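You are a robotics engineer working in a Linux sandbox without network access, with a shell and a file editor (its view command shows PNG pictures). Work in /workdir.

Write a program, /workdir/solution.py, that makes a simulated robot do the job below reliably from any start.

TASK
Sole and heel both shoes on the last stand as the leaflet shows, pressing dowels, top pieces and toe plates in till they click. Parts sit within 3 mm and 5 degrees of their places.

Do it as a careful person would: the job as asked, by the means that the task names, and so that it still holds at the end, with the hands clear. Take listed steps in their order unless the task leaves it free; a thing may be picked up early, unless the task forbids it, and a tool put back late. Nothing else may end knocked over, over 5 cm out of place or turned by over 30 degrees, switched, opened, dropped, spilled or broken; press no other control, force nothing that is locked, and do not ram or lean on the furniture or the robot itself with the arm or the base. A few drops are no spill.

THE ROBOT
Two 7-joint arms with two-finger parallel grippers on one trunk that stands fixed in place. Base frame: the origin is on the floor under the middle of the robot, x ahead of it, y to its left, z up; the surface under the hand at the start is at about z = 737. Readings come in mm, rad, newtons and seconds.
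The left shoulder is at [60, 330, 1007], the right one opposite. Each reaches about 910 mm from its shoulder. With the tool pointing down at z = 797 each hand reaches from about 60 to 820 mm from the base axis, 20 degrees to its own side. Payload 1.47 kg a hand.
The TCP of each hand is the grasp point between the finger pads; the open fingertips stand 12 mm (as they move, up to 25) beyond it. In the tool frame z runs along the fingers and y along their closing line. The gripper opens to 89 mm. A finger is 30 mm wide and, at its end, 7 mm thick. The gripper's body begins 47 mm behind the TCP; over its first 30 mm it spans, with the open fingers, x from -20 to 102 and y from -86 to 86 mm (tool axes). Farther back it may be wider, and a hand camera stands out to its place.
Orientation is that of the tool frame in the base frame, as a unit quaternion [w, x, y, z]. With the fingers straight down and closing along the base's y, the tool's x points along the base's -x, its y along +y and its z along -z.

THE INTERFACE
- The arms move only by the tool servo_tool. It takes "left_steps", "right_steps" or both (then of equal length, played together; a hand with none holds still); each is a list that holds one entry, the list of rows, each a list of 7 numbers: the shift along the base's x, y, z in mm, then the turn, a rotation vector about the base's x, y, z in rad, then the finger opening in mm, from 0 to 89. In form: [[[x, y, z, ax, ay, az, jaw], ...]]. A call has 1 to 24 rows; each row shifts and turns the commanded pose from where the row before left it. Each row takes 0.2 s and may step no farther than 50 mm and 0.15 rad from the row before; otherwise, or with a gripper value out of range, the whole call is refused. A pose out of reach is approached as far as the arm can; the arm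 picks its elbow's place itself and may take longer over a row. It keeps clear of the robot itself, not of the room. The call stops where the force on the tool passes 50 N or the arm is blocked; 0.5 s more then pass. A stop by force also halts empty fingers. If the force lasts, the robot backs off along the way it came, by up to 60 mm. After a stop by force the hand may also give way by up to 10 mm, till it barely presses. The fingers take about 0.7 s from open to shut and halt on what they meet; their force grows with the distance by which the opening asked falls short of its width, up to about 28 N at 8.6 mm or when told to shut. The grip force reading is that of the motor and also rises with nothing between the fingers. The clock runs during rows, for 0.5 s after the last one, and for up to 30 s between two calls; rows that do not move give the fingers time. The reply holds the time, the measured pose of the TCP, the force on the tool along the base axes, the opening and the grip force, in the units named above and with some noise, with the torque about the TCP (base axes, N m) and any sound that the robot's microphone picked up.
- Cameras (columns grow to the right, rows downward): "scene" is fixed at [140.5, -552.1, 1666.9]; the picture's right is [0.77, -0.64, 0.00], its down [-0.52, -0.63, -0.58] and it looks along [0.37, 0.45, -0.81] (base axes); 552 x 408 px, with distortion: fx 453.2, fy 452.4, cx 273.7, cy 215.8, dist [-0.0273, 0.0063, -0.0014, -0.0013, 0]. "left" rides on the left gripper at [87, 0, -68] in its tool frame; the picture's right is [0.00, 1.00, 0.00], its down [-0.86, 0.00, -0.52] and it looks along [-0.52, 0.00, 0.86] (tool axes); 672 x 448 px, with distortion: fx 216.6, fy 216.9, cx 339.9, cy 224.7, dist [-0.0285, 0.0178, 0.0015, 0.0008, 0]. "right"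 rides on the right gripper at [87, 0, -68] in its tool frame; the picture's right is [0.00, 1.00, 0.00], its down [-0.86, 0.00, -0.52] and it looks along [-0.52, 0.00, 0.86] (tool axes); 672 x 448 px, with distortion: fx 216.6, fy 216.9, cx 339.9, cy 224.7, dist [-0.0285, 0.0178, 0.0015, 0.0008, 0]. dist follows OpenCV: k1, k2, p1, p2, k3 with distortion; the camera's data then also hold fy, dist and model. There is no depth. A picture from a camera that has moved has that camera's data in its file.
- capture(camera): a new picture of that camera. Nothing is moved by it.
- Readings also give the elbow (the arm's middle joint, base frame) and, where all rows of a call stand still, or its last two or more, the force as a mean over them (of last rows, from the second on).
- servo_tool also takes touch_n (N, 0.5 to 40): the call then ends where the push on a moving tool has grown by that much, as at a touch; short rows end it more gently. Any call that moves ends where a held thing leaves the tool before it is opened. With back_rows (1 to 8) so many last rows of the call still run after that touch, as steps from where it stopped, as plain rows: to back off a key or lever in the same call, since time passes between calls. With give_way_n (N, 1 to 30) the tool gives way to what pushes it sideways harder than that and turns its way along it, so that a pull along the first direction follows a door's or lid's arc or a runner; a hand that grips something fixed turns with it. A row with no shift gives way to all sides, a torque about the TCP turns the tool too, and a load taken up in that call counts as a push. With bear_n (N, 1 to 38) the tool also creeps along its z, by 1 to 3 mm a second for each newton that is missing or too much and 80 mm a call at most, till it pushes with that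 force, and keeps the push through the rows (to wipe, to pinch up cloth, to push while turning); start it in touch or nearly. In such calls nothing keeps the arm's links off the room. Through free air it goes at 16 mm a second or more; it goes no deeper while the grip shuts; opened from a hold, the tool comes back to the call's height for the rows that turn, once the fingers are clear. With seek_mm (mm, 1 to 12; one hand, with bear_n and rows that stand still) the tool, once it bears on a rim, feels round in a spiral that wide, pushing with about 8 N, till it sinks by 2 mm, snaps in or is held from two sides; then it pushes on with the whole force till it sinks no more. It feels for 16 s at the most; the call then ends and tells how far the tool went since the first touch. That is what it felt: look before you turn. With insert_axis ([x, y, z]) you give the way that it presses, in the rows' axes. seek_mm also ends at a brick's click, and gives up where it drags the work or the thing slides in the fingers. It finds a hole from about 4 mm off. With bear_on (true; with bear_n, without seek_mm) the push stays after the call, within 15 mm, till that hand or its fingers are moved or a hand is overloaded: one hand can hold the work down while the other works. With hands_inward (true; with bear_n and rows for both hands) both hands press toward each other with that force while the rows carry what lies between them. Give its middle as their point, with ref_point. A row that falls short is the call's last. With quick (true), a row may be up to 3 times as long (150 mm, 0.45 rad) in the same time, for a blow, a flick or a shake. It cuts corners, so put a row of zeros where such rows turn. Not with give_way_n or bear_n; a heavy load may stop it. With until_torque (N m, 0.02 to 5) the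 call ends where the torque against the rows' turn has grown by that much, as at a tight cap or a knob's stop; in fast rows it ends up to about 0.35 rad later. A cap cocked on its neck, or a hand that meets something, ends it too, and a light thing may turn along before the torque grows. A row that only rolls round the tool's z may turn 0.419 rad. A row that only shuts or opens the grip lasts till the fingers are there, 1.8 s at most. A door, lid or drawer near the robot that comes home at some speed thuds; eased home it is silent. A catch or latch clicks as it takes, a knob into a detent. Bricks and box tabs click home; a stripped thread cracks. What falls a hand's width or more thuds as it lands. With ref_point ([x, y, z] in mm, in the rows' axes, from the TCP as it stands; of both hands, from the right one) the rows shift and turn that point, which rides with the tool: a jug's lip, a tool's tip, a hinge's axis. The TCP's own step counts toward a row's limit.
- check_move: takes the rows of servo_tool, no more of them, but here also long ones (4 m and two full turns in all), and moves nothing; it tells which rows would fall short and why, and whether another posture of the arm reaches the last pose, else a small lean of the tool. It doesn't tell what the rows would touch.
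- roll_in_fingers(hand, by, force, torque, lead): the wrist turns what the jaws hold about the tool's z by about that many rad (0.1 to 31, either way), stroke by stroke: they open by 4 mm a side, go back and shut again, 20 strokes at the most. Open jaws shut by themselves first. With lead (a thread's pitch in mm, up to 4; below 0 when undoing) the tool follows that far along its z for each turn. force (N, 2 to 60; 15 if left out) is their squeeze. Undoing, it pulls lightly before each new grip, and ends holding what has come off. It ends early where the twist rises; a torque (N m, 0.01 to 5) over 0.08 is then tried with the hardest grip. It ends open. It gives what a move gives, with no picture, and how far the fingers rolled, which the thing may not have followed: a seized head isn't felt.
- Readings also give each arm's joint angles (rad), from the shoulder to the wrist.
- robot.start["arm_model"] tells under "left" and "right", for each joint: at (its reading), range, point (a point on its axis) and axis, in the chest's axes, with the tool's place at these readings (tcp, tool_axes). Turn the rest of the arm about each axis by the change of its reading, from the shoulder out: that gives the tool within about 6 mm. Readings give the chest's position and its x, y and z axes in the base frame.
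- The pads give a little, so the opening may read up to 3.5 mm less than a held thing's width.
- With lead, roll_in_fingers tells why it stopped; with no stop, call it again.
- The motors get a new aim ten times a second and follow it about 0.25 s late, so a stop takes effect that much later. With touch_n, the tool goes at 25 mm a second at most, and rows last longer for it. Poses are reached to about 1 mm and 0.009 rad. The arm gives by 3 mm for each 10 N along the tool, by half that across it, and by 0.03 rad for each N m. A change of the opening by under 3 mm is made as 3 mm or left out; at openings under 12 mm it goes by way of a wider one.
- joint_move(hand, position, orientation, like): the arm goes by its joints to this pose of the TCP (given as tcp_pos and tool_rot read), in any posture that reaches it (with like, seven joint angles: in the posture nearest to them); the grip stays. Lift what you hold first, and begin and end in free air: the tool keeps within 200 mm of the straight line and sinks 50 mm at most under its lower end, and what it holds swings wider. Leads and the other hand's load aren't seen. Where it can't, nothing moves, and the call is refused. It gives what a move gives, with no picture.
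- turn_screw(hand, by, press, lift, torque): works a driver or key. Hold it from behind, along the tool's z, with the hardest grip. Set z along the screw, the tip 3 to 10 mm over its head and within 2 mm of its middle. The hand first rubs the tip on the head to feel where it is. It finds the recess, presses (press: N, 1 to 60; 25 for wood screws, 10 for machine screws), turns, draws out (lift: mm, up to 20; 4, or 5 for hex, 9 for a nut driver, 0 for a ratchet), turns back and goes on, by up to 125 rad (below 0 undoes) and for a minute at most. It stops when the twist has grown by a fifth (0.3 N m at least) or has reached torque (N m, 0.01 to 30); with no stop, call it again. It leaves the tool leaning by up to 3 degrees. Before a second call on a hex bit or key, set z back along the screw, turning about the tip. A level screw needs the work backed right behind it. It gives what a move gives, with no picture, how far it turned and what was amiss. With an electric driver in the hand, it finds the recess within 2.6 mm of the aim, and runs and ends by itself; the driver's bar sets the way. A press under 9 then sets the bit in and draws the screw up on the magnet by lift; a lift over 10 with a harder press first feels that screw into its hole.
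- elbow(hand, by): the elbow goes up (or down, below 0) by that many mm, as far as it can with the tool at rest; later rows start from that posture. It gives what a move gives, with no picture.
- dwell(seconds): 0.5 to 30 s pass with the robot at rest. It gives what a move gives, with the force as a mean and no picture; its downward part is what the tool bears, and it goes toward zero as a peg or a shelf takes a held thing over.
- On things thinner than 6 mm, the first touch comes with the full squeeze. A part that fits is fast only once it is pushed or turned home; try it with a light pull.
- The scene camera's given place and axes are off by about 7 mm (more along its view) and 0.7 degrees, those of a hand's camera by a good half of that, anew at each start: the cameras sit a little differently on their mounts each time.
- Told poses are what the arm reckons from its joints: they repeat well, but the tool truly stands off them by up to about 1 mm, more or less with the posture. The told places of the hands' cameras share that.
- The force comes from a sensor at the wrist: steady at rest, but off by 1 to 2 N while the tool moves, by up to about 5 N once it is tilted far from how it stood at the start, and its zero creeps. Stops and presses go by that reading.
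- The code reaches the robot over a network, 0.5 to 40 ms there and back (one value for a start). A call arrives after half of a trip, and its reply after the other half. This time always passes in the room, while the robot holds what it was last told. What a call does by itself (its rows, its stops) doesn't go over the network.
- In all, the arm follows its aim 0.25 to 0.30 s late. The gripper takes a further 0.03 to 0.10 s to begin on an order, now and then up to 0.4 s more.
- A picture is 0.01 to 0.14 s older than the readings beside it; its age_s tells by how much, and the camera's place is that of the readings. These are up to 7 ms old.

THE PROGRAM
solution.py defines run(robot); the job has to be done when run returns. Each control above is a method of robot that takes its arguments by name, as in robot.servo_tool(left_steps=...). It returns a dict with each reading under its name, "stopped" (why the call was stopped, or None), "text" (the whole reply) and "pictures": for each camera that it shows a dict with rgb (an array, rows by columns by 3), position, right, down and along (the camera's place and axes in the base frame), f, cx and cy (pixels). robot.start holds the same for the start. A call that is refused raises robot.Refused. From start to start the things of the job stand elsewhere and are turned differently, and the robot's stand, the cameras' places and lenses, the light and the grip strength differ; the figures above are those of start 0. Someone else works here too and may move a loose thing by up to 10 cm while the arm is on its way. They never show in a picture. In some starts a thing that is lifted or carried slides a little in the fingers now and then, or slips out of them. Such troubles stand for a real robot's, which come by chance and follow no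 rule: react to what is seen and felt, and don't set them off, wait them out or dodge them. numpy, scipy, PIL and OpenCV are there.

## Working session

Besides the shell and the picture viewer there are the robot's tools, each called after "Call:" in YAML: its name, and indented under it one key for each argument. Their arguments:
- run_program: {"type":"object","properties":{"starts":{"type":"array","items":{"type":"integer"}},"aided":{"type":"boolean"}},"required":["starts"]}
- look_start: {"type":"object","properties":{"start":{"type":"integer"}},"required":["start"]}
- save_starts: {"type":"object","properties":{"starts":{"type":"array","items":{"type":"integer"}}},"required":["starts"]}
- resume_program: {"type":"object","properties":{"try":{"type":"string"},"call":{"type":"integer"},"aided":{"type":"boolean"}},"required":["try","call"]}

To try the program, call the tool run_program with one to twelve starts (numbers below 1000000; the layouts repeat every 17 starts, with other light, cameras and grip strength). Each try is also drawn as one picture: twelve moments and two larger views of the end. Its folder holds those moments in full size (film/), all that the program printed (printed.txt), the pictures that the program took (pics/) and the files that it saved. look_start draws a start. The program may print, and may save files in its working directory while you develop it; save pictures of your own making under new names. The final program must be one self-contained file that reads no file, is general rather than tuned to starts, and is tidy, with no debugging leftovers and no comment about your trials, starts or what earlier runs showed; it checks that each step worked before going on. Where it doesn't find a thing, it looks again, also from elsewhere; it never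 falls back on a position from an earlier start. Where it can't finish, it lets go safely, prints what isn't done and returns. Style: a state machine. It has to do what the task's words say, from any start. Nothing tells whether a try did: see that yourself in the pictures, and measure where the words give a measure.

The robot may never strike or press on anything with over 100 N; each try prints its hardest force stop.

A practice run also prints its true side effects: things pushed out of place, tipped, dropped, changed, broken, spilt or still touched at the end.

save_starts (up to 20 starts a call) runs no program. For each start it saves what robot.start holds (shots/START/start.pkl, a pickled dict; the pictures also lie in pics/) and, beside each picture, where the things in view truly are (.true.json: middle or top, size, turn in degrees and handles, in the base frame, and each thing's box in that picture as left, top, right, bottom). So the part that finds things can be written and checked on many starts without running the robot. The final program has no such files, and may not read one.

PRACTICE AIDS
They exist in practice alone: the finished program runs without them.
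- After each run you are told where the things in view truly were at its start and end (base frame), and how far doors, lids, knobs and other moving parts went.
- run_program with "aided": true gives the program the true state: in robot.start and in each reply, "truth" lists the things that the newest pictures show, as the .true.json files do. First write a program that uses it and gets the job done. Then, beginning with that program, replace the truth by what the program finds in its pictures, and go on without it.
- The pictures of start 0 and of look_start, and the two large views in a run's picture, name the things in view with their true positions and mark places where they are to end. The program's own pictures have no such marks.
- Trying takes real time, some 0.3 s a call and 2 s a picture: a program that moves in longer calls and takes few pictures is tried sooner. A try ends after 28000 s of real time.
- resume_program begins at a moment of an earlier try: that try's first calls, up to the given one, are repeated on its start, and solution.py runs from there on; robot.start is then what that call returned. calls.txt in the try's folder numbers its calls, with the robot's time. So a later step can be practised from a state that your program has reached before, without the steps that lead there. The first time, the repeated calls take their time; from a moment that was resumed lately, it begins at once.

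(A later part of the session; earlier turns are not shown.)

Call:
run_program:
  starts: [36,37,38,41,42,43,44,46,47,48,49,50]

```text
start 36: the program ran to its end; ended at 1039 s after 525 calls; force stops 0; side effects: none; picture: runs/043_start36/film.png
truly, at the start (base frame, mm): steel shank middle [447.0, -523.0, 762.0], turned 8.0 degrees; cork filler middle [505.0, -451.0, 762.0], turned 8.0 degrees; leather sole middle [477.0, -266.0, 771.0], turned 8.0 degrees; dark heel lift middle [390.0, -379.0, 764.0], turned 8.0 degrees; pale heel lift middle [588.0, -351.0, 764.0], turned 8.0 degrees; dark heel lift middle [489.0, -365.0, 764.0], turned 8.0 degrees; steel shank middle [416.0, 408.0, 762.0], turned 10.0 degrees; cork filler middle [493.0, 358.0, 762.0], turned 10.0 degrees; leather sole middle [524.0, 174.0, 771.0], turned 10.0 degrees; dark heel lift middle [406.0, 254.0, 764.0], turned 10.0 degrees; pale heel lift middle [603.0, 289.0, 764.0], turned 10.0 degrees; dark heel lift middle [505.0, 272.0, 764.0], turned 10.0 degrees; heel dowel middle [538.0, -508.0, 772.0], turned 8.0 degrees; heel dowel middle [583.0, -502.0, 772.0], turned 8.0 degrees; rubber top piece middle [403.0, -466.0, 765.0], turned 8.0 degrees; toe plate middle [633.0, -524.0, 748.0], turned -65.0 degrees
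truly, at the end (base frame, mm): leather sole middle [502.0, -103.0, 877.0], turned 2.0 degrees; dark heel lift middle [414.0, -106.0, 887.0], turned 2.0 degrees; pale heel lift middle [414.0, -106.0, 881.0], turned 2.0 degrees; dark heel lift middle [413.0, -106.0, 875.0], turned 2.0 degrees; leather sole middle [498.0, 16.0, 877.0], turned 2.0 degrees; dark heel lift middle [410.0, 13.0, 887.0], turned 2.0 degrees; pale heel lift middle [410.0, 13.0, 881.0], turned 2.0 degrees; dark heel lift middle [410.0, 13.0, 875.0], turned 2.0 degrees; rubber top piece middle [413.0, -106.0, 894.0], turned 1.0 degrees; toe plate middle [610.0, -105.0, 883.0], turned 1.0 degrees; rubber top piece middle [410.0, 14.0, 894.0], turned 2.0 degrees; toe plate middle [606.0, 23.0, 883.0], turned 1.0 degrees; parts board middle [491.0, -373.0, 759.0], turned -82.0 degrees; parts board middle [505.0, 280.0, 759.0], turned -80.0 degrees; wax tin middle [382.0, -662.0, 756.0], turned -88.0 degrees; cream jar middle [424.0, -741.0, 767.0], turned -88.0 degrees

start 37: the program ran to its end; ended at 1063 s after 550 calls; force stops 0; side effects: none; picture: runs/043_start37/film.png
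truly, at the start (base frame, mm): steel shank middle [497.0, -411.0, 767.0], turned 8.0 degrees; cork filler middle [555.0, -340.0, 767.0], turned 8.0 degrees; leather sole middle [527.0, -155.0, 775.0], turned 8.0 degrees; dark heel lift middle [441.0, -268.0, 768.0], turned 8.0 degrees; pale heel lift middle [639.0, -240.0, 768.0], turned 8.0 degrees; dark heel lift middle [540.0, -254.0, 768.0], turned 8.0 degrees; steel shank middle [419.0, 462.0, 767.0], turned 20.0 degrees; cork filler middle [504.0, 426.0, 767.0], turned 20.0 degrees; leather sole middle [567.0, 250.0, 775.0], turned 20.0 degrees; dark heel lift middle [437.0, 309.0, 768.0], turned 20.0 degrees; pale heel lift middle [625.0, 378.0, 768.0], turned 20.0 degrees; dark heel lift middle [531.0, 343.0, 768.0], turned 20.0 degrees; heel dowel middle [589.0, -397.0, 776.0], turned 8.0 degrees; heel dowel middle [633.0, -390.0, 776.0], turned 8.0 degrees; rubber top piece middle [453.0, -355.0, 770.0], turned 8.0 degrees; toe plate middle [444.0, -495.0, 755.0], turned 111.0 degrees
truly, at the end (base frame, mm): leather sole middle [511.0, -35.0, 881.0], turned 7.0 degrees; pale heel lift middle [423.0, -45.0, 885.0], turned 7.0 degrees; dark heel lift middle [423.0, -45.0, 879.0], turned 7.0 degrees; leather sole middle [497.0, 84.0, 881.0], turned 7.0 degrees; dark heel lift middle [409.0, 74.0, 879.0], turned 7.0 degrees; pale heel lift middle [409.0, 74.0, 885.0], turned 7.0 degrees; dark heel lift middle [409.0, 74.0, 891.0], turned 7.0 degrees; rubber top piece middle [423.0, -45.0, 899.0], turned 5.0 degrees; toe plate middle [619.0, -26.0, 887.0], turned 7.0 degrees; rubber top piece middle [409.0, 74.0, 899.0], turned 7.0 degrees; toe plate middle [604.0, 101.0, 887.0], turned 5.0 degrees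; wax tin middle [441.0, -602.0, 761.0], turned -83.0 degrees; parts board middle [529.0, 351.0, 764.0], turned -70.0 degrees; cream jar middle [490.0, -677.0, 771.0], turned -83.0 degrees; parts board middle [542.0, -262.0, 764.0], turned -82.0 degrees; dauber middle [447.0, -737.0, 786.0], turned -83.0 degrees

start 38: the program ran to its end; ended at 1431 s after 684 calls; force stops 2, the hardest at 62 N; side effects: none; picture: runs/043_start38/film.png
truly, at the start (base frame, mm): steel shank middle [409.0, -442.0, 758.0], turned -7.0 degrees; cork filler middle [484.0, -387.0, 758.0], turned -7.0 degrees; leather sole middle [503.0, -201.0, 766.0], turned -7.0 degrees; dark heel lift middle [391.0, -289.0, 759.0], turned -7.0 degrees; pale heel lift middle [590.0, -312.0, 759.0], turned -7.0 degrees; dark heel lift middle [490.0, -301.0, 759.0], turned -7.0 degrees; steel shank middle [511.0, 400.0, 758.0], turned -18.0 degrees; cork filler middle [556.0, 320.0, 758.0], turned -18.0 degrees; leather sole middle [497.0, 142.0, 766.0], turned -18.0 degrees; dark heel lift middle [431.0, 268.0, 759.0], turned -18.0 degrees; pale heel lift middle [621.0, 208.0, 759.0], turned -18.0 degrees; dark heel lift middle [526.0, 238.0, 759.0], turned -18.0 degrees; heel dowel middle [501.0, -451.0, 767.0], turned -7.0 degrees; heel dowel middle [546.0, -456.0, 767.0], turned -7.0 degrees; rubber top piece middle [381.0, -376.0, 761.0], turned -7.0 degrees; toe plate middle [423.0, -528.0, 746.0], turned -116.0 degrees
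truly, at the end (base frame, mm): leather sole middle [506.0, -85.0, 873.0], turned 2.0 degrees; dark heel lift middle [418.0, -88.0, 883.0], turned 2.0 degrees; pale heel lift middle [418.0, -88.0, 877.0], turned 2.0 degrees; dark heel lift middle [418.0, -88.0, 871.0], turned 2.0 degrees; leather sole middle [503.0, 34.0, 873.0], turned 2.0 degrees; dark heel lift middle [415.0, 32.0, 883.0], turned 3.0 degrees; pale heel lift middle [414.0, 32.0, 877.0], turned 3.0 degrees; dark heel lift middle [414.0, 32.0, 871.0], turned 3.0 degrees; rubber top piece middle [418.0, -88.0, 890.0], turned 2.0 degrees; toe plate middle [614.0, -86.0, 879.0], turned 2.0 degrees; rubber top piece middle [415.0, 32.0, 890.0], turned 0.0 degrees; toe plate middle [611.0, 42.0, 879.0], turned 1.0 degrees; parts board middle [490.0, -309.0, 755.0], turned -97.0 degrees; wax tin middle [386.0, -644.0, 752.0], turned -88.0 degrees; parts board middle [530.0, 245.0, 755.0], turned -108.0 degrees; cream jar middle [428.0, -723.0, 762.0], turned -88.0 degrees

start 41: the program ran to its end; ended at 1040 s after 536 calls; force stops 1, the hardest at 51 N; side effects: none; picture: runs/043_start41/film.png
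truly, at the start (base frame, mm): steel shank middle [382.0, -426.0, 762.0], turned 0.0 degrees; cork filler middle [449.0, -363.0, 762.0], turned 0.0 degrees; leather sole middle [446.0, -176.0, 770.0], turned 0.0 degrees; dark heel lift middle [346.0, -276.0, 763.0], turned 0.0 degrees; pale heel lift middle [546.0, -275.0, 763.0], turned 0.0 degrees; dark heel lift middle [446.0, -276.0, 763.0], turned 0.0 degrees; steel shank middle [454.0, 428.0, 762.0], turned -4.0 degrees; cork filler middle [517.0, 361.0, 762.0], turned -4.0 degrees; leather sole middle [502.0, 174.0, 770.0], turned -4.0 degrees; dark heel lift middle [408.0, 281.0, 763.0], turned -4.0 degrees; pale heel lift middle [607.0, 268.0, 763.0], turned -4.0 degrees; dark heel lift middle [508.0, 274.0, 763.0], turned -4.0 degrees; heel dowel middle [475.0, -424.0, 771.0], turned 0.0 degrees; heel dowel middle [520.0, -423.0, 771.0], turned 0.0 degrees; rubber top piece middle [346.0, -364.0, 765.0], turned 0.0 degrees; toe plate middle [608.0, -221.0, 750.0], turned 23.0 degrees
truly, at the end (base frame, mm): leather sole middle [461.0, -46.0, 877.0], turned 3.0 degrees; dark heel lift middle [373.0, -51.0, 887.0], turned 3.0 degrees; pale heel lift middle [373.0, -51.0, 881.0], turned 3.0 degrees; dark heel lift middle [373.0, -51.0, 875.0], turned 3.0 degrees; leather sole middle [455.0, 73.0, 877.0], turned 3.0 degrees; dark heel lift middle [368.0, 69.0, 887.0], turned 3.0 degrees; pale heel lift middle [368.0, 69.0, 881.0], turned 3.0 degrees; dark heel lift middle [367.0, 69.0, 875.0], turned 3.0 degrees; rubber top piece middle [373.0, -51.0, 894.0], turned 3.0 degrees; toe plate middle [569.0, -46.0, 883.0], turned 4.0 degrees; rubber top piece middle [367.0, 69.0, 894.0], turned 2.0 degrees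; toe plate middle [563.0, 82.0, 883.0], turned 3.0 degrees; wax tin middle [352.0, -608.0, 756.0], turned -87.0 degrees; parts board middle [447.0, -284.0, 759.0], turned -90.0 degrees; parts board middle [509.0, 282.0, 759.0], turned -94.0 degrees; cream jar middle [396.0, -686.0, 766.0], turned -87.0 degrees

start 42: the program ran to its end; ended at 1165 s after 601 calls; force stops 0; side effects: none; picture: runs/043_start42/film.png
truly, at the start (base frame, mm): steel shank middle [563.0, -386.0, 768.0], turned -2.0 degrees; cork filler middle [633.0, -326.0, 768.0], turned -2.0 degrees; leather sole middle [637.0, -139.0, 776.0], turned -2.0 degrees; dark heel lift middle [533.0, -235.0, 769.0], turned -2.0 degrees; pale heel lift middle [732.0, -242.0, 769.0], turned -2.0 degrees; dark heel lift middle [632.0, -239.0, 769.0], turned -2.0 degrees; steel shank middle [473.0, 486.0, 768.0], turned 15.0 degrees; cork filler middle [555.0, 443.0, 768.0], turned 15.0 degrees; leather sole middle [792.0, 203.0, 753.0], turned 77.0 degrees; dark heel lift middle [478.0, 332.0, 769.0], turned 15.0 degrees; pale heel lift middle [671.0, 384.0, 769.0], turned 15.0 degrees; dark heel lift middle [574.0, 358.0, 769.0], turned 15.0 degrees; heel dowel middle [656.0, -388.0, 777.0], turned -2.0 degrees; heel dowel middle [701.0, -389.0, 777.0], turned -2.0 degrees; rubber top piece middle [529.0, -323.0, 770.0], turned -2.0 degrees; toe plate middle [769.0, -348.0, 765.0], turned -140.0 degrees
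truly, at the end (base frame, mm): leather sole middle [613.0, 19.0, 882.0], turned 5.0 degrees; dark heel lift middle [526.0, 10.0, 892.0], turned 6.0 degrees; pale heel lift middle [526.0, 10.0, 886.0], turned 5.0 degrees; dark heel lift middle [514.0, 129.0, 892.0], turned 5.0 degrees; leather sole middle [601.0, 138.0, 882.0], turned 5.0 degrees; dark heel lift middle [525.0, 10.0, 880.0], turned 5.0 degrees; pale heel lift middle [514.0, 130.0, 886.0], turned 5.0 degrees; dark heel lift middle [514.0, 130.0, 880.0], turned 5.0 degrees; rubber top piece middle [525.0, 10.0, 900.0], turned 5.0 degrees; toe plate middle [709.0, 152.0, 888.0], turned 7.0 degrees; rubber top piece middle [514.0, 129.0, 900.0], turned 5.0 degrees; toe plate middle [721.0, 25.0, 888.0], turned 6.0 degrees; wax tin middle [531.0, -547.0, 761.0], turned -85.0 degrees; parts board middle [573.0, 366.0, 764.0], turned -75.0 degrees; cream jar middle [579.0, -623.0, 772.0], turned -85.0 degrees; dauber middle [534.0, -682.0, 787.0], turned -85.0 degrees

start 43: the program ran to its end; ended at 1128 s after 595 calls; force stops 2, the hardest at 59 N; side effects: none; picture: runs/043_start43/film.png
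truly, at the start (base frame, mm): steel shank middle [457.0, -362.0, 761.0], turned -7.0 degrees; cork filler middle [532.0, -308.0, 761.0], turned -7.0 degrees; leather sole middle [553.0, -122.0, 769.0], turned -7.0 degrees; dark heel lift middle [440.0, -209.0, 762.0], turned -7.0 degrees; pale heel lift middle [638.0, -234.0, 762.0], turned -7.0 degrees; dark heel lift middle [539.0, -221.0, 762.0], turned -7.0 degrees; steel shank middle [675.0, 456.0, 761.0], turned -23.0 degrees; cork filler middle [712.0, 372.0, 761.0], turned -23.0 degrees; leather sole middle [637.0, 201.0, 769.0], turned -23.0 degrees; dark heel lift middle [583.0, 332.0, 762.0], turned -23.0 degrees; pale heel lift middle [767.0, 254.0, 762.0], turned -23.0 degrees; dark heel lift middle [675.0, 293.0, 762.0], turned -23.0 degrees; heel dowel middle [549.0, -372.0, 770.0], turned -7.0 degrees; heel dowel middle [594.0, -377.0, 770.0], turned -7.0 degrees; rubber top piece middle [429.0, -296.0, 763.0], turned -7.0 degrees; toe plate middle [546.0, -466.0, 749.0], turned -5.0 degrees
truly, at the end (base frame, mm): leather sole middle [570.0, -17.0, 875.0], turned -5.0 degrees; dark heel lift middle [483.0, -10.0, 885.0], turned -5.0 degrees; pale heel lift middle [483.0, -10.0, 879.0], turned -5.0 degrees; dark heel lift middle [483.0, -10.0, 873.0], turned -5.0 degrees; leather sole middle [580.0, 103.0, 875.0], turned -5.0 degrees; dark heel lift middle [493.0, 110.0, 885.0], turned -5.0 degrees; pale heel lift middle [493.0, 110.0, 879.0], turned -5.0 degrees; dark heel lift middle [493.0, 110.0, 873.0], turned -5.0 degrees; rubber top piece middle [483.0, -10.0, 893.0], turned -5.0 degrees; toe plate middle [678.0, -29.0, 881.0], turned -4.0 degrees; rubber top piece middle [492.0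, 110.0, 893.0], turned -5.0 degrees; toe plate middle [689.0, 98.0, 881.0], turned -5.0 degrees; wax tin middle [391.0, -559.0, 754.0], turned -95.0 degrees; cream jar middle [425.0, -642.0, 765.0], turned -95.0 degrees; dauber middle [370.0, -693.0, 780.0], turned -95.0 degrees; parts board middle [539.0, -229.0, 757.0], turned -97.0 degrees

start 44: the program ran to its end; ended at 1171 s after 592 calls; force stops 3, the hardest at 62 N; side effects: none; picture: runs/043_start44/film.png
truly, at the start (base frame, mm): steel shank middle [585.0, -346.0, 765.0], turned 6.0 degrees; cork filler middle [646.0, -276.0, 765.0], turned 6.0 degrees; leather sole middle [625.0, -90.0, 773.0], turned 6.0 degrees; dark heel lift middle [534.0, -200.0, 766.0], turned 6.0 degrees; pale heel lift middle [733.0, -180.0, 766.0], turned 6.0 degrees; dark heel lift middle [634.0, -190.0, 766.0], turned 6.0 degrees; steel shank middle [531.0, 525.0, 765.0], turned 14.0 degrees; cork filler middle [612.0, 480.0, 765.0], turned 14.0 degrees; leather sole middle [656.0, 298.0, 773.0], turned 14.0 degrees; dark heel lift middle [533.0, 371.0, 766.0], turned 14.0 degrees; pale heel lift middle [727.0, 420.0, 766.0], turned 14.0 degrees; dark heel lift middle [630.0, 395.0, 766.0], turned 14.0 degrees; heel dowel middle [677.0, -335.0, 774.0], turned 6.0 degrees; heel dowel middle [722.0, -330.0, 774.0], turned 6.0 degrees; rubber top piece middle [543.0, -288.0, 767.0], turned 6.0 degrees; toe plate middle [633.0, -398.0, 753.0], turned -17.0 degrees
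truly, at the end (base frame, mm): leather sole middle [634.0, 29.0, 879.0], turned 5.0 degrees; dark heel lift middle [546.0, 21.0, 889.0], turned 5.0 degrees; pale heel lift middle [546.0, 21.0, 883.0], turned 5.0 degrees; dark heel lift middle [546.0, 22.0, 877.0], turned 5.0 degrees; leather sole middle [624.0, 148.0, 879.0], turned 5.0 degrees; dark heel lift middle [536.0, 141.0, 877.0], turned 4.0 degrees; pale heel lift middle [537.0, 141.0, 883.0], turned 5.0 degrees; dark heel lift middle [537.0, 141.0, 889.0], turned 5.0 degrees; rubber top piece middle [546.0, 21.0, 897.0], turned 6.0 degrees; toe plate middle [731.0, 161.0, 885.0], turned 5.0 degrees; rubber top piece middle [536.0, 141.0, 897.0], turned 5.0 degrees; toe plate middle [742.0, 34.0, 885.0], turned 4.0 degrees; wax tin middle [546.0, -536.0, 759.0], turned -85.0 degrees; parts board middle [629.0, 403.0, 762.0], turned -76.0 degrees; cream jar middle [593.0, -612.0, 769.0], turned -85.0 degrees; dauber middle [547.0, -671.0, 784.0], turned -85.0 degrees

start 46: the program ran to its end; ended at 1062 s after 567 calls; force stops 0; side effects: none; picture: runs/043_start46/film.png
truly, at the start (base frame, mm): steel shank middle [358.0, -574.0, 752.0], turned -2.0 degrees; cork filler middle [428.0, -514.0, 752.0], turned -2.0 degrees; leather sole middle [434.0, -327.0, 760.0], turned -2.0 degrees; dark heel lift middle [328.0, -423.0, 753.0], turned -2.0 degrees; pale heel lift middle [528.0, -431.0, 753.0], turned -2.0 degrees; dark heel lift middle [428.0, -427.0, 753.0], turned -2.0 degrees; steel shank middle [474.0, 323.0, 752.0], turned -6.0 degrees; cork filler middle [534.0, 253.0, 752.0], turned -6.0 degrees; leather sole middle [512.0, 68.0, 760.0], turned -6.0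 degrees; dark heel lift middle [422.0, 178.0, 753.0], turned -6.0 degrees; pale heel lift middle [621.0, 157.0, 753.0], turned -6.0 degrees; dark heel lift middle [521.0, 168.0, 753.0], turned -6.0 degrees; heel dowel middle [451.0, -576.0, 761.0], turned -2.0 degrees; heel dowel middle [496.0, -578.0, 761.0], turned -2.0 degrees; rubber top piece middle [325.0, -511.0, 755.0], turned -2.0 degrees; toe plate middle [474.0, -635.0, 740.0], turned -30.0 degrees
truly, at the end (base frame, mm): leather sole middle [479.0, -179.0, 867.0], turned -4.0 degrees; dark heel lift middle [391.0, -173.0, 877.0], turned -4.0 degrees; pale heel lift middle [391.0, -173.0, 871.0], turned -4.0 degrees; dark heel lift middle [391.0, -173.0, 865.0], turned -4.0 degrees; leather sole middle [487.0, -59.0, 867.0], turned -4.0 degrees; dark heel lift middle [399.0, -53.0, 877.0], turned -4.0 degrees; pale heel lift middle [399.0, -53.0, 871.0], turned -4.0 degrees; dark heel lift middle [399.0, -53.0, 865.0], turned -4.0 degrees; rubber top piece middle [391.0, -173.0, 884.0], turned -4.0 degrees; toe plate middle [587.0, -190.0, 873.0], turned -2.0 degrees; rubber top piece middle [399.0, -53.0, 884.0], turned -4.0 degrees; toe plate middle [595.0, -62.0, 873.0], turned -4.0 degrees; parts board middle [429.0, -435.0, 749.0], turned -92.0 degrees; leaflet middle [722.0, -445.0, 865.0], turned -100.0 degrees; wax tin middle [308.0, -724.0, 746.0], turned -94.0 degrees; parts board middle [524.0, 175.0, 749.0], turned -96.0 degrees

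start 47: the program ran to its end; ended at 1037 s after 545 calls; force stops 2, the hardest at 62 N; side effects: none; picture: runs/043_start47/film.png
truly, at the start (base frame, mm): steel shank middle [462.0, -400.0, 751.0], turned 2.0 degrees; cork filler middle [527.0, -334.0, 751.0], turned 2.0 degrees; leather sole middle [517.0, -147.0, 759.0], turned 2.0 degrees; dark heel lift middle [420.0, -251.0, 752.0], turned 2.0 degrees; pale heel lift middle [620.0, -243.0, 752.0], turned 2.0 degrees; dark heel lift middle [520.0, -247.0, 752.0], turned 2.0 degrees; steel shank middle [475.0, 431.0, 751.0], turned -1.0 degrees; cork filler middle [542.0, 367.0, 751.0], turned -1.0 degrees; leather sole middle [536.0, 180.0, 759.0], turned -1.0 degrees; dark heel lift middle [436.0, 282.0, 752.0], turned -1.0 degrees; pale heel lift middle [636.0, 278.0, 752.0], turned -1.0 degrees; dark heel lift middle [536.0, 280.0, 752.0], turned -1.0 degrees; heel dowel middle [554.0, -394.0, 760.0], turned 2.0 degrees; heel dowel middle [599.0, -392.0, 760.0], turned 2.0 degrees; rubber top piece middle [423.0, -339.0, 754.0], turned 2.0 degrees; toe plate middle [567.0, -466.0, 739.0], turned 97.0 degrees
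truly, at the end (base frame, mm): leather sole middle [535.0, -41.0, 865.0], turned 1.0 degrees; dark heel lift middle [447.0, -43.0, 875.0], turned 0.0 degrees; pale heel lift middle [446.0, -42.0, 869.0], turned 0.0 degrees; dark heel lift middle [446.0, -42.0, 863.0], turned 1.0 degrees; leather sole middle [533.0, 78.0, 865.0], turned 1.0 degrees; dark heel lift middle [445.0, 77.0, 875.0], turned 1.0 degrees; pale heel lift middle [445.0, 77.0, 869.0], turned 1.0 degrees; dark heel lift middle [445.0, 77.0, 863.0], turned 1.0 degrees; rubber top piece middle [446.0, -43.0, 883.0], turned 1.0 degrees; toe plate middle [643.0, -45.0, 871.0], turned 1.0 degrees; rubber top piece middle [445.0, 77.0, 883.0], turned 2.0 degrees; toe plate middle [642.0, 83.0, 871.0], turned 1.0 degrees; wax tin middle [404.0, -598.0, 745.0], turned -89.0 degrees; parts board middle [538.0, 288.0, 748.0], turned -91.0 degrees; cream jar middle [445.0, -678.0, 755.0], turned -89.0 degrees; parts board middle [521.0, -255.0, 748.0], turned -88.0 degrees

start 48: the program ran to its end; ended at 1124 s after 585 calls; force stops 1, the hardest at 54 N; side effects: none; picture: runs/043_start48/film.png
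truly, at the start (base frame, mm): steel shank middle [493.0, -388.0, 750.0], turned -6.0 degrees; cork filler middle [567.0, -333.0, 750.0], turned -6.0 degrees; leather sole middle [502.0, -145.0, 753.0], turned -2.0 degrees; dark heel lift middle [473.0, -235.0, 751.0], turned -6.0 degrees; pale heel lift middle [672.0, -257.0, 751.0], turned -6.0 degrees; dark heel lift middle [573.0, -246.0, 751.0], turned -6.0 degrees; steel shank middle [550.0, 473.0, 750.0], turned -8.0 degrees; cork filler middle [607.0, 401.0, 750.0], turned -8.0 degrees; leather sole middle [578.0, 216.0, 758.0], turned -8.0 degrees; dark heel lift middle [492.0, 330.0, 751.0], turned -8.0 degrees; pale heel lift middle [690.0, 301.0, 751.0], turned -8.0 degrees; dark heel lift middle [591.0, 315.0, 751.0], turned -8.0 degrees; heel dowel middle [585.0, -396.0, 759.0], turned -6.0 degrees; heel dowel middle [630.0, -401.0, 759.0], turned -6.0 degrees; rubber top piece middle [464.0, -323.0, 752.0], turned -6.0 degrees; toe plate middle [557.0, -454.0, 738.0], turned -11.0 degrees
truly, at the end (base frame, mm): leather sole middle [582.0, -19.0, 864.0], turned -6.0 degrees; dark heel lift middle [494.0, -10.0, 874.0], turned -5.0 degrees; pale heel lift middle [494.0, -10.0, 868.0], turned -5.0 degrees; dark heel lift middle [494.0, -10.0, 862.0], turned -6.0 degrees; leather sole middle [594.0, 100.0, 864.0], turned -6.0 degrees; dark heel lift middle [506.0, 110.0, 874.0], turned -6.0 degrees; pale heel lift middle [507.0, 109.0, 868.0], turned -6.0 degrees; dark heel lift middle [507.0, 109.0, 862.0], turned -6.0 degrees; rubber top piece middle [494.0, -10.0, 882.0], turned -4.0 degrees; toe plate middle [690.0, -34.0, 870.0], turned -6.0 degrees; rubber top piece middle [506.0, 109.0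, 882.0], turned -5.0 degrees; toe plate middle [702.0, 93.0, 870.0], turned -6.0 degrees; wax tin middle [392.0, -558.0, 744.0], turned -96.0 degrees; cream jar middle [424.0, -641.0, 754.0], turned -96.0 degrees; dauber middle [368.0, -691.0, 769.0], turned -96.0 degrees; parts board middle [594.0, 323.0, 747.0], turned -98.0 degrees

start 49: the program ran to its end; ended at 1066 s after 565 calls; force stops 0; side effects: none; picture: runs/043_start49/film.png
truly, at the start (base frame, mm): steel shank middle [401.0, -321.0, 755.0], turned 0.0 degrees; cork filler middle [469.0, -258.0, 755.0], turned 0.0 degrees; leather sole middle [468.0, -71.0, 763.0], turned 0.0 degrees; dark heel lift middle [366.0, -170.0, 756.0], turned 0.0 degrees; pale heel lift middle [566.0, -172.0, 756.0], turned 0.0 degrees; dark heel lift middle [466.0, -171.0, 756.0], turned 0.0 degrees; steel shank middle [458.0, 524.0, 755.0], turned 0.0 degrees; cork filler middle [526.0, 461.0, 755.0], turned 0.0 degrees; leather sole middle [525.0, 274.0, 763.0], turned 0.0 degrees; dark heel lift middle [423.0, 374.0, 756.0], turned 0.0 degrees; pale heel lift middle [623.0, 375.0, 756.0], turned 0.0 degrees; dark heel lift middle [523.0, 374.0, 756.0], turned 0.0 degrees; heel dowel middle [494.0, -319.0, 764.0], turned 0.0 degrees; heel dowel middle [539.0, -320.0, 764.0], turned 0.0 degrees; rubber top piece middle [366.0, -258.0, 758.0], turned 0.0 degrees; toe plate middle [286.0, -101.0, 743.0], turned -155.0 degrees
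truly, at the end (base frame, mm): leather sole middle [478.0, 35.0, 869.0], turned 0.0 degrees; dark heel lift middle [390.0, 156.0, 879.0], turned 0.0 degrees; pale heel lift middle [390.0, 36.0, 873.0], turned -1.0 degrees; dark heel lift middle [389.0, 36.0, 879.0], turned -1.0 degrees; leather sole middle [479.0, 155.0, 869.0], turned 0.0 degrees; dark heel lift middle [390.0, 156.0, 867.0], turned 0.0 degrees; pale heel lift middle [390.0, 156.0, 873.0], turned 0.0 degrees; dark heel lift middle [390.0, 36.0, 867.0], turned 0.0 degrees; rubber top piece middle [389.0, 36.0, 887.0], turned 0.0 degrees; toe plate middle [586.0, 30.0, 876.0], turned 0.0 degrees; rubber top piece middle [390.0, 156.0, 887.0], turned 0.0 degrees; toe plate middle [587.0, 158.0, 876.0], turned 0.0 degrees; wax tin middle [338.0, -519.0, 749.0], turned -90.0 degrees; cream jar middle [378.0, -599.0, 759.0], turned -90.0 degrees; parts board middle [524.0, 382.0, 752.0], turned -90.0 degrees; dauber middle [327.0, -654.0, 774.0], turned -90.0 degrees

start 50: the program ran to its end; ended at 1110 s after 550 calls; force stops 1, the hardest at 56 N; side effects: none; picture: runs/043_start50/film.png
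truly, at the start (base frame, mm): steel shank middle [377.0, -506.0, 760.0], turned -1.0 degrees; cork filler middle [446.0, -445.0, 760.0], turned -1.0 degrees; leather sole middle [448.0, -258.0, 769.0], turned -1.0 degrees; dark heel lift middle [345.0, -356.0, 762.0], turned -1.0 degrees; pale heel lift middle [545.0, -361.0, 762.0], turned -1.0 degrees; dark heel lift middle [445.0, -358.0, 762.0], turned -1.0 degrees; steel shank middle [484.0, 384.0, 760.0], turned -12.0 degrees; cork filler middle [537.0, 309.0, 760.0], turned -12.0 degrees; leather sole middle [628.0, -34.0, 746.0], turned -16.0 degrees; dark heel lift middle [419.0, 245.0, 762.0], turned -12.0 degrees; pale heel lift middle [615.0, 205.0, 762.0], turned -12.0 degrees; dark heel lift middle [517.0, 225.0, 762.0], turned -12.0 degrees; heel dowel middle [470.0, -507.0, 770.0], turned -1.0 degrees; heel dowel middle [515.0, -508.0, 770.0], turned -1.0 degrees; rubber top piece middle [343.0, -444.0, 763.0], turned -1.0 degrees; toe plate middle [329.0, -582.0, 749.0], turned -113.0 degrees
truly, at the end (base frame, mm): leather sole middle [447.0, -142.0, 875.0], turned -1.0 degrees; dark heel lift middle [359.0, -141.0, 885.0], turned -1.0 degrees; pale heel lift middle [359.0, -141.0, 879.0], turned -1.0 degrees; dark heel lift middle [359.0, -142.0, 873.0], turned -1.0 degrees; leather sole middle [449.0, -22.0, 875.0], turned -1.0 degrees; dark heel lift middle [361.0, -22.0, 873.0], turned -1.0 degrees; pale heel lift middle [361.0, -21.0, 879.0], turned 0.0 degrees; dark heel lift middle [361.0, -21.0, 885.0], turned 0.0 degrees; rubber top piece middle [359.0, -141.0, 892.0], turned 0.0 degrees; toe plate middle [556.0, -148.0, 881.0], turned 0.0 degrees; rubber top piece middle [361.0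, -21.0, 892.0], turned 0.0 degrees; toe plate middle [557.0, -20.0, 881.0], turned -1.0 degrees; parts board middle [446.0, -366.0, 757.0], turned -91.0 degrees; parts board middle [518.0, 234.0, 757.0], turned -102.0 degrees; wax tin middle [306.0, -696.0, 754.0], turned -91.0 degrees; leaflet middle [721.0, -409.0, 873.0], turned -91.0 degrees
```

```bash
cd /workdir; cat sm.py; ./sm.py 043 170
```

```text
#!/usr/bin/env python3
# sm.py run[/start] [-a]: one line per step; without -a only the steps with something to note
import sys,re,glob
pat=sys.argv[1].replace('/','_start'); ALL='-a' in sys.argv
for d in sorted(glob.glob('/workdir/runs/'+pat) or glob.glob('/workdir/runs/'+pat+'_*'),key=lambda d:int(d.split('start')[-1])):
    steps={}; cur=None; last=''
    for l in open(d+'/log.txt'):
        m=re.match(r'== (\w+) \[(\d+)\] (.*) call (\d+)',l)
        if m:
            cur=steps.setdefault(int(m[2]),[m[3].replace(' right',' R').replace(' left',' L')+' #'+m[4]+':'])
            if m[1] in('search','give_up','put_down','set_aside'): cur.append(m[1].upper()[:6])
        elif l.startswith('>>> calls'): last=l[4:].strip()
        elif l.startswith('>>>') and cur is not None:
            t=re.sub(r'\s+',' ',l[4:].strip()).replace('[ ','[').replace(' ]',']'); t=re.sub(r'^short [a-z ]+','sh ',t); t=re.sub(r'(\d\.\d)\d(?=[ \]])',r'\1',t) if not t.startswith('seen') else t[:10]+re.sub(r'(\d\.\d)\d',r'\1',t[10:])
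            t=re.sub(r'stopped in row \d+ \(\w+ hand\): ','',t)
            cur.append(t[:70])
        elif re.match(r'\w+Error',l): cur.append(l.strip())
        elif 'thud' in l: cur.append('THUD')
    n=int(d.split('start')[-1]); print('#',d.split('/')[-1],f'L{n%17}',last,'steps',max(steps))
    for k,v in steps.items():
        t=' | '.join(v); t=re.sub(r'(SEARCH \| ){2,}',lambda m:f'SEARCHx{m[0].count("S")} | ',t)
        if ALL or re.search(r'SEARCHx|Setback|NOT|GIVE|Error|THUD|seek [^89]|rubbed|slid \[[^\]]*[2-9]\.|HOLD . (1[3-9]|[2-9]\d)\d|via|tight|pressed 0',t): print(' ',k,t[:int(sys.argv[-1]) if sys.argv[-1].isdigit() and len(sys.argv)>2 else 420])
# 043_start36 L2 calls 525 pics 92 real 1335 steps 20
  2 cork filler L #88: | HOLD l 157 62 (0, 0, 0, 0) | sh 4.4 | seen 0.91 [-0.1 0.2 -0.7] [-0.1 -0.0 0.0] | before -0.6
  3 cork filler R #107: | HOLD r 158 62 (0, 0, 0, 0) | sh 4.6 | seen 0.96 [0.2 0.5 -0.7] [-0.2 0.0 -0.5] | before -0.4
  11 dark lift L #300: | tight | sh 0.2 | seen 0.86 [-0.2 0.0 -0.1] [0.0 0.0 -0.3] | before 0.4
  18 toe plate R #459: | HOLD r 133 40 (0, 0, -32, 0) | sh 2.7 | seen 0.95 [0.1 -0.0 2.7] [-0.0 0.0 -0.4] | before 1.9 | pressed 1 38 0.2
  19 toe plate L #490: | tight | sh 2.0 | seen 0.95 [0.1 0.6 1.7] [0.0 0.0 0.2] | before 1.4 | pressed 1 38 -1.6
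# 043_start37 L3 calls 550 pics 94 real 1299 steps 20
  3 cork filler R #118: | sh 5.2 | seen 0.61 [-0.2 2.1 -0.0] [0.3 -0.0 1.1] | before 3.1 | rubbed 2.4 | seen 0.72 [-2.3 1.0 -1.9] [0.2 -0.2 -0.0] | before 2.8 | rubbed 1.6 | 
  9 sole R #275: | sh 2.5 | seen 0.94 [0.0 0.7 2.1] [0.1 -0.3 0.0] | before 2.5 | rubbed 0.5
  11 dark lift L #324: | tight | sh 0.1 | seen 0.87 [-0.5 -0.3 0.1] [0.0 0.0 0.3] | before 0.8
  19 toe plate L #516: | tight | sh 1.6 | seen 0.93 [-0.1 0.6 2.0] [0.0 0.1 -1.4] | before 1.3 | pressed 1 26 -0.3
# 043_start38 L4 calls 684 pics 130 real 1799 steps 20
  3 cork filler R #105: | slid [-0.0 0.0 -6.7] [0.0 -0.1 -0.4] | sh -0.6 | seen 0.7 [-0.3 3.1 -1.3] [0.1 -0.1 0.3] | before 3.4 | rubbed 2.8 | seen 0.53 [-1.1 5.2 0.6] [0.2 0
  9 sole R #288: | tight | sh 0.8 | seen 0.94 [0.1 0.2 0.1] [-0.0 0.0 0.1] | before 0.8
  11 dark lift L #338: | tight | Setback: the grip has missed | SEARCH | sh 0.6 | seen 0.88 [-0.2 0.2 0.0] [-0.3 -0.0 -0.7] | before 0.5
  14 dark lift R #424: | slid [0.0 5.2 -3.7] [0.1 0.1 -0.3] | sh 0.3 | seen 0.9 [-0.0 0.4 0.4] [-0.0 0.0 0.0] | before 0.7
  19 toe plate L #544: | Setback: the toe plate is not where it was | SEARCH | HOLD l 95 40 (0, 0, 0, 0) via set down | SEARCH | HOLD r 153 40 (1, 180, 48, 0) via set down | S
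# 043_start41 L7 calls 536 pics 98 real 1278 steps 20
  8 sole L #233: | HOLD l 109 53 (0, 0, 0, 0) | tight | tight | slid [0.5 1.3 -5.2] [1.5 -4.4 -1.7] | sh 0.6 | seen 0.94 [-0.5 0.5 -0.1] [0.0 0.1 0.0] | before 0.8
  11 dark lift L #301: | tight | sh 0.7 | seen 0.9 [-0.0 -0.6 -0.2] [0.0 -0.0 -0.3] | before 0.0
  14 dark lift R #370: | slid [-0.0 -0.0 -2.7] [0.0 0.3 -0.3] | sh 0.9 | seen 0.91 [-0.0 -0.2 0.3] [-0.2 0.0 -0.3] | before 0.6
  17 top piece R #435: | THUD | Setback: the held thing left the tool; the commanded pose is now the m | SEARCH | sh 0.4 | seen 0.9 [0.0 0.3 0.6] [0.0 -0.1 0.0] | before 1.7 |
# 043_start42 L8 calls 601 pics 105 real 1595 steps 20
  8 sole L #260: | HOLD l 145 77 (0, 0, -8, -7) | sh 0.2 | seen 0.95 [0.2 0.5 0.5] [-0.0 0.0 0.2] | before -0.3
  13 pale lift R #383: | Setback: the pale lift is not where it was | SEARCHx3 | sh 0.7 | seen 0.91 [0.2 0.1 0.8] [0.1 -0.0 0.0] | before 0.4
  18 toe plate R #519: | SEARCH | HOLD l 130 40 (0, 0, -8, 0) | sh 2.3 | seen 0.95 [0.2 -0.9 3.0] [-0.0 -0.0 0.3] | before 1.4 | pressed 1 26 -0.2
  19 toe plate L #557: | HOLD r 195 21 (0, 180, -48, -7) | drawn 5.2 | wiggle 5.2 | seek 6.2 | sh 5.1 | seen 0.94 [0.6 0.3 0.1] [-0.0 -0.0 1.4] | before 7.3 | pressed 1 26 -1.
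# 043_start43 L9 calls 595 pics 100 real 1397 steps 20
  8 sole L #263: | slid [3.9 -0.5 -1.3] [-0.0 -1.5 -0.4] | sh -0.0 | seen 0.96 [0.2 0.3 0.1] [-0.0 -0.0 -0.0] | before 0.5
  10 dark lift R #321: | slid [0.4 0.3 -2.1] [0.4 4.7 -0.7] | sh 0.4 | seen 0.89 [0.4 0.3 -0.1] [-0.2 0.0 -0.1] | before 0.1
  11 dark lift L #341: | tight | sh 0.2 | seen 0.88 [-0.0 -0.4 0.1] [-0.0 0.0 0.0] | before 0.3
  18 toe plate R #500: | SEARCHx4 | sh 2.2 | seen 0.93 [0.1 0.8 2.6] [-0.0 0.0 0.0] | before 1.6 | pressed 1 38 -0.0
# 043_start44 L10 calls 592 pics 98 real 1363 steps 20
  11 dark lift L #331: | tight | sh 0.3 | seen 0.84 [-0.2 -0.2 -0.0] [0.0 0.0 0.1] | before 0.3
  18 toe plate R #496: | HOLD l 171 40 (0, 0, -48, 0) | tight | tight | drawn 3.3 | wiggle 3.3 | sh 3.4 | seen 0.93 [0.2 -0.1 1.4] [0.0 -0.0 -0.6] | before 1.6 | pressed 1 26 
  19 toe plate L #530: | HOLD r 140 40 (0, 0, -8, 0) via set down | SEARCH | slid [0.0 0.0 -2.3] [0.1 -0.0 -0.3] | sh 1.0 | seen 0.93 [0.3 0.2 2.5] [0.0 0.0 -0.0] | before 1.6
# 043_start46 L12 calls 567 pics 94 real 1295 steps 20
  0 shank R #0: | tight | sh 5.2 | seen 0.95 [-1.1 0.0 -0.5] [-0. -0.0 0.0] | before 0.1
  19 toe plate L #535: | slid [-0.0 -0.0 -2.0] [0.0 -0.2 0.1] | sh 0.9 | seen 0.91 [0.5 0.2 1.8] [-0. 0.0 0.5] | before 1.3 | pressed 1 38 -0.1
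# 043_start47 L13 calls 545 pics 92 real 1258 steps 20
  9 sole R #271: | HOLD r 96 53 (0, 0, 0, 0) | tight | sh -0.2 | seen 0.93 [0.1 -0.1 0.1] [-0.0 -0.0 -0.2] | before 0.5
  11 dark lift L #318: | tight | sh -0.2 | seen 0.84 [-0.4 0.4 -0.8] [0.0 0.0 0.6] | before 0.2
  18 toe plate R #475: | slid [-0.0 -0.0 -2.8] [-0.0 0.0 0.0] | sh 1.6 | seen 0.95 [0.0 -0.4 2.1] [-0.0 0.0 0.2] | before 1.4 | pressed 1 38 0.0
# 043_start48 L14 calls 585 pics 102 real 1267 steps 20
  11 dark lift L #320: | tight | sh 0.2 | seen 0.89 [-0.1 -0.1 0.0] [-0.0 0. 0.] | before 0.3
  19 toe plate L #520: | HOLD l 116 40 (0, 180, -16, 0) via set down | tight | tight | Setback: the held thing left the tool; the commanded pose is now the m | SEARCH | HOLD l
# 043_start49 L15 calls 565 pics 98 real 1270 steps 20
  3 cork filler R #122: | HOLD r 99 62 (0, 180, 0, 0) | slid [-0.0 0.0 -4.9] [-0. 1.2 -0.1] | sh 0.6 | seen 0.71 [-0.3 1.6 -1.9] [0.2 -0.1 0.5] | before 3.2 | rubbed 2.5 | se
  9 sole R #301: | HOLD r 111 53 (0, 0, 0, 0) | tight | sh 0.4 | seen 0.93 [-0.2 0.4 0.2] [-0.0 0.0 -0.0] | before 0.4
# 043_start50 L16 calls 550 pics 102 real 1336 steps 20
  3 cork filler R #102: | slid [0.1 5.8 -2.2] [0.8 -0.2 0.1] | sh 2.9 | seen 0.86 [-0.4 -0.1 1.3] [0.0 -0.0 -0.0] | before -0.4
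  8 sole L #234: | tight | slid [-0.0 -0.1 0.0] [-0.3 0.0 0.6] | sh 1.1 | seen 0.95 [-0.0 0.1 0.2] [0.0 0.1 0.2] | before 0.4
  11 dark lift L #302: | THUD | Setback: the held thing left the tool; the commanded pose is now the m | SEARCH | HOLD l 100 54 (0, 0, 0, 0) | sh 0.1 | seen 0.82 [0.6 -0.6 0.3
  15 dark lift L #405: | HOLD l 53 0 (0, 0, 0, 0) via slide | sh -0.1 | seen 0.81 [0.2 -0.5 0.1] [0.0 0.0 -0.0] | before 0.5
```

```bash
cd /workdir && for s in 37 38 49; do ./sm.py 043/$s 900 | grep -E "cork|toe plate L"; done; ./sm.py 043/50 900 | tail -3; ./sm.py 043/48 900 | tail -1;  ./sm.py 043/42 900 | tail -1; grep -n "^==" runs/043_start50/log.txt | grep "\[15\]"
```

```text
  3 cork filler R #118: | sh 5.2 | seen 0.61 [-0.2 2.1 -0.0] [0.3 -0.0 1.1] | before 3.1 | rubbed 2.4 | seen 0.72 [-2.3 1.0 -1.9] [0.2 -0.2 -0.0] | before 2.8 | rubbed 1.6 | seen 0.55 [-1.3 2.8 1.1] [0.4 0.0 0.7] | before 3.1 | rubbed 1.1
  19 toe plate L #516: | tight | sh 1.6 | seen 0.93 [-0.1 0.6 2.0] [0.0 0.1 -1.4] | before 1.3 | pressed 1 26 -0.3
  3 cork filler R #105: | slid [-0.0 0.0 -6.7] [0.0 -0.1 -0.4] | sh -0.6 | seen 0.7 [-0.3 3.1 -1.3] [0.1 -0.1 0.3] | before 3.4 | rubbed 2.8 | seen 0.53 [-1.1 5.2 0.6] [0.2 0.0 1.2] | before 3.5 | rubbed 2.0 | seen 0.7 [-2.0 3.1 -2.0] [0.3 -0.1 -0.3] | before 2.9 | rubbed 2.5 | Setback: the cork filler does not go home | Setback: there is no way to take the cork filler | SEARCH | slid [-0.0 -0.0 -2.6] [0.1 -0.0 -0.6] | sh 1.5 | seen 0.96 [0.1 -0.0 -0.7] [-0.1 -0.0 -0.1] | before -0.1
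  19 toe plate L #544: | Setback: the toe plate is not where it was | SEARCH | HOLD l 95 40 (0, 0, 0, 0) via set down | SEARCH | HOLD r 153 40 (1, 180, 48, 0) via set down | Setback: the toe plate is not where it was | SEARCH | HOLD r 164 40 (1, 0, -48, 0) via set down | SEARCH | HOLD l 91 40 (0, 0, -8, 0) | THUD | Setback: the held thing left the tool; the commanded pose is now the m | SEARCH | HOLD r 183 40 (1, 0, -48, 0) via set down | tight | SEARCH | HOLD r 104 40 (0, 0, -8, 0) | slid [0.0 0.0 -1.8] [0.1 -0.0 -0.4] | sh 1.4 | seen 0.93 [0.4 0.4 3.1] [0.0 -0. -1.2] | before 1.6 | pressed 1 14 0.4
  3 cork filler R #122: | HOLD r 99 62 (0, 180, 0, 0) | slid [-0.0 0.0 -4.9] [-0. 1.2 -0.1] | sh 0.6 | seen 0.71 [-0.3 1.6 -1.9] [0.2 -0.1 0.5] | before 3.2 | rubbed 2.5 | seen 0.63 [-0.8 5.7 1.8] [0.1 -0.2 -1.] | before 3.1 | rubbed 1.7 | seen 0.59 [-1.1 2.4 0.7] [0.4 -0.0 0.3] | before 3.1 | rubbed 1.5 | Setback: the cork filler does not go home | HOLD l 54 62 (0, 0, 0, 0) via press | seen 0.88 [-0.8 5.2 1.7] [0.2 0.0 0.5] | before 2.8 | rubbed 1.7 | seen 0.92 [-0.8 3.1 1.3] [0.1 0.1 -0.5] | before 2.0 | rubbed -0.6
  8 sole L #234: | tight | slid [-0.0 -0.1 0.0] [-0.3 0.0 0.6] | sh 1.1 | seen 0.95 [-0.0 0.1 0.2] [0.0 0.1 0.2] | before 0.4
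  11 dark lift L #302: | THUD | Setback: the held thing left the tool; the commanded pose is now the m | SEARCH | HOLD l 100 54 (0, 0, 0, 0) | sh 0.1 | seen 0.82 [0.6 -0.6 0.3] [0.0 0.1 0.4] | before 0.6
  15 dark lift L #405: | HOLD l 53 0 (0, 0, 0, 0) via slide | sh -0.1 | seen 0.81 [0.2 -0.5 0.1] [0.0 0.0 -0.0] | before 0.5
  19 toe plate L #520: | HOLD l 116 40 (0, 180, -16, 0) via set down | tight | tight | Setback: the held thing left the tool; the commanded pose is now the m | SEARCH | HOLD l 110 40 (0, 180, -16, 0) via set down | tight | SEARCH | sh 1.8 | seen 0.93 [0.1 -0. 1.8] [0.0 0.0 0.0] | before 1.4 | pressed 1 26 -0.8
  19 toe plate L #557: | HOLD r 195 21 (0, 180, -48, -7) | drawn 5.2 | wiggle 5.2 | seek 6.2 | sh 5.1 | seen 0.94 [0.6 0.3 0.1] [-0.0 -0.0 1.4] | before 7.3 | pressed 1 26 -1.0
897:== find [15] dark lift left call 405 real 981
898:== plan [15] dark lift left call 405 real 981
900:== approach [15] dark lift left call 406 real 1035
909:== slide [15] dark lift left call 410 real 1042
914:== start_afresh [15] dark lift left call 414 real 1054
915:== recover [15] dark lift left call 414 real 1054
916:== find [15] dark lift left call 414 real 1054
917:== survey [15] dark lift left call 414 real 1054
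934:== find [15] dark lift left call 421 real 1065
935:== plan [15] dark lift left call 421 real 1065
936:== approach [15] dark lift left call 421 real 1065
945:== grasp [15] dark lift left call 425 real 1073
949:== carry [15] dark lift left call 428 real 1079
951:== align [15] dark lift left call 429 real 1084
964:== insert [15] dark lift left call 430 real 1085
969:== release [15] dark lift left call 433 real 1093
972:== inspect [15] dark lift left call 435 real 1100
979:== press [15] dark lift left call 436 real 1101
984:== next_step [15] dark lift left call 439 real 1110
```

```bash
cd /workdir && ./lg.py 043/37 'plan [3]' 'find [4]' 190; cat lg.py
```

```text
#!/usr/bin/env python3
# lg.py run/start 'from regex' 'to regex' [width] : compact slice of a log
import sys,re,glob
d=(glob.glob('/workdir/runs/'+sys.argv[1].replace('/','_start')) or glob.glob(f'/workdir/runs/{sys.argv[1]}*'))[0]
on=False; w=int(sys.argv[4]) if len(sys.argv)>4 else 190
for l in open(d+'/log.txt'):
    if on and re.search(sys.argv[3],l): break
    if not on and re.search(sys.argv[2],l): on=True
    if not on: continue
    if not (len(sys.argv)>5 and 'q' in sys.argv[5]): l=re.sub(r' q567 \[[^]]*\]','',l)
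    l=re.sub(r"'stops so far': '[^']*',? ?",'',l)
    l=re.sub(r"'stopped in row[^']*': (\"[^\"]*\"|'[^']*'),? ?",'',l)
    l=re.sub(r'stopped in row (\d+) \(\w+ hand\): the force on the tool changed by as m\w*',r'TOUCH\1',l)
    l=re.sub(r'stopped in row (\d+) \(\w+ hand\):',r'STOP\1',l)
    l=re.sub(r"\{'touch_n': (\d+)\}",r'T\1',l); l=l.replace('{}','').replace('np.float64','')
    l=re.sub(r'Grip\(at=.*?width=([\d.]+).*?\)',r'w\1',l)
    l=re.sub(r'\s+',' ',l).replace('[ ','[').replace(' ]',']').replace(', ',' ').strip()
    if l.startswith('view'): continue
    print(l[:w])
```

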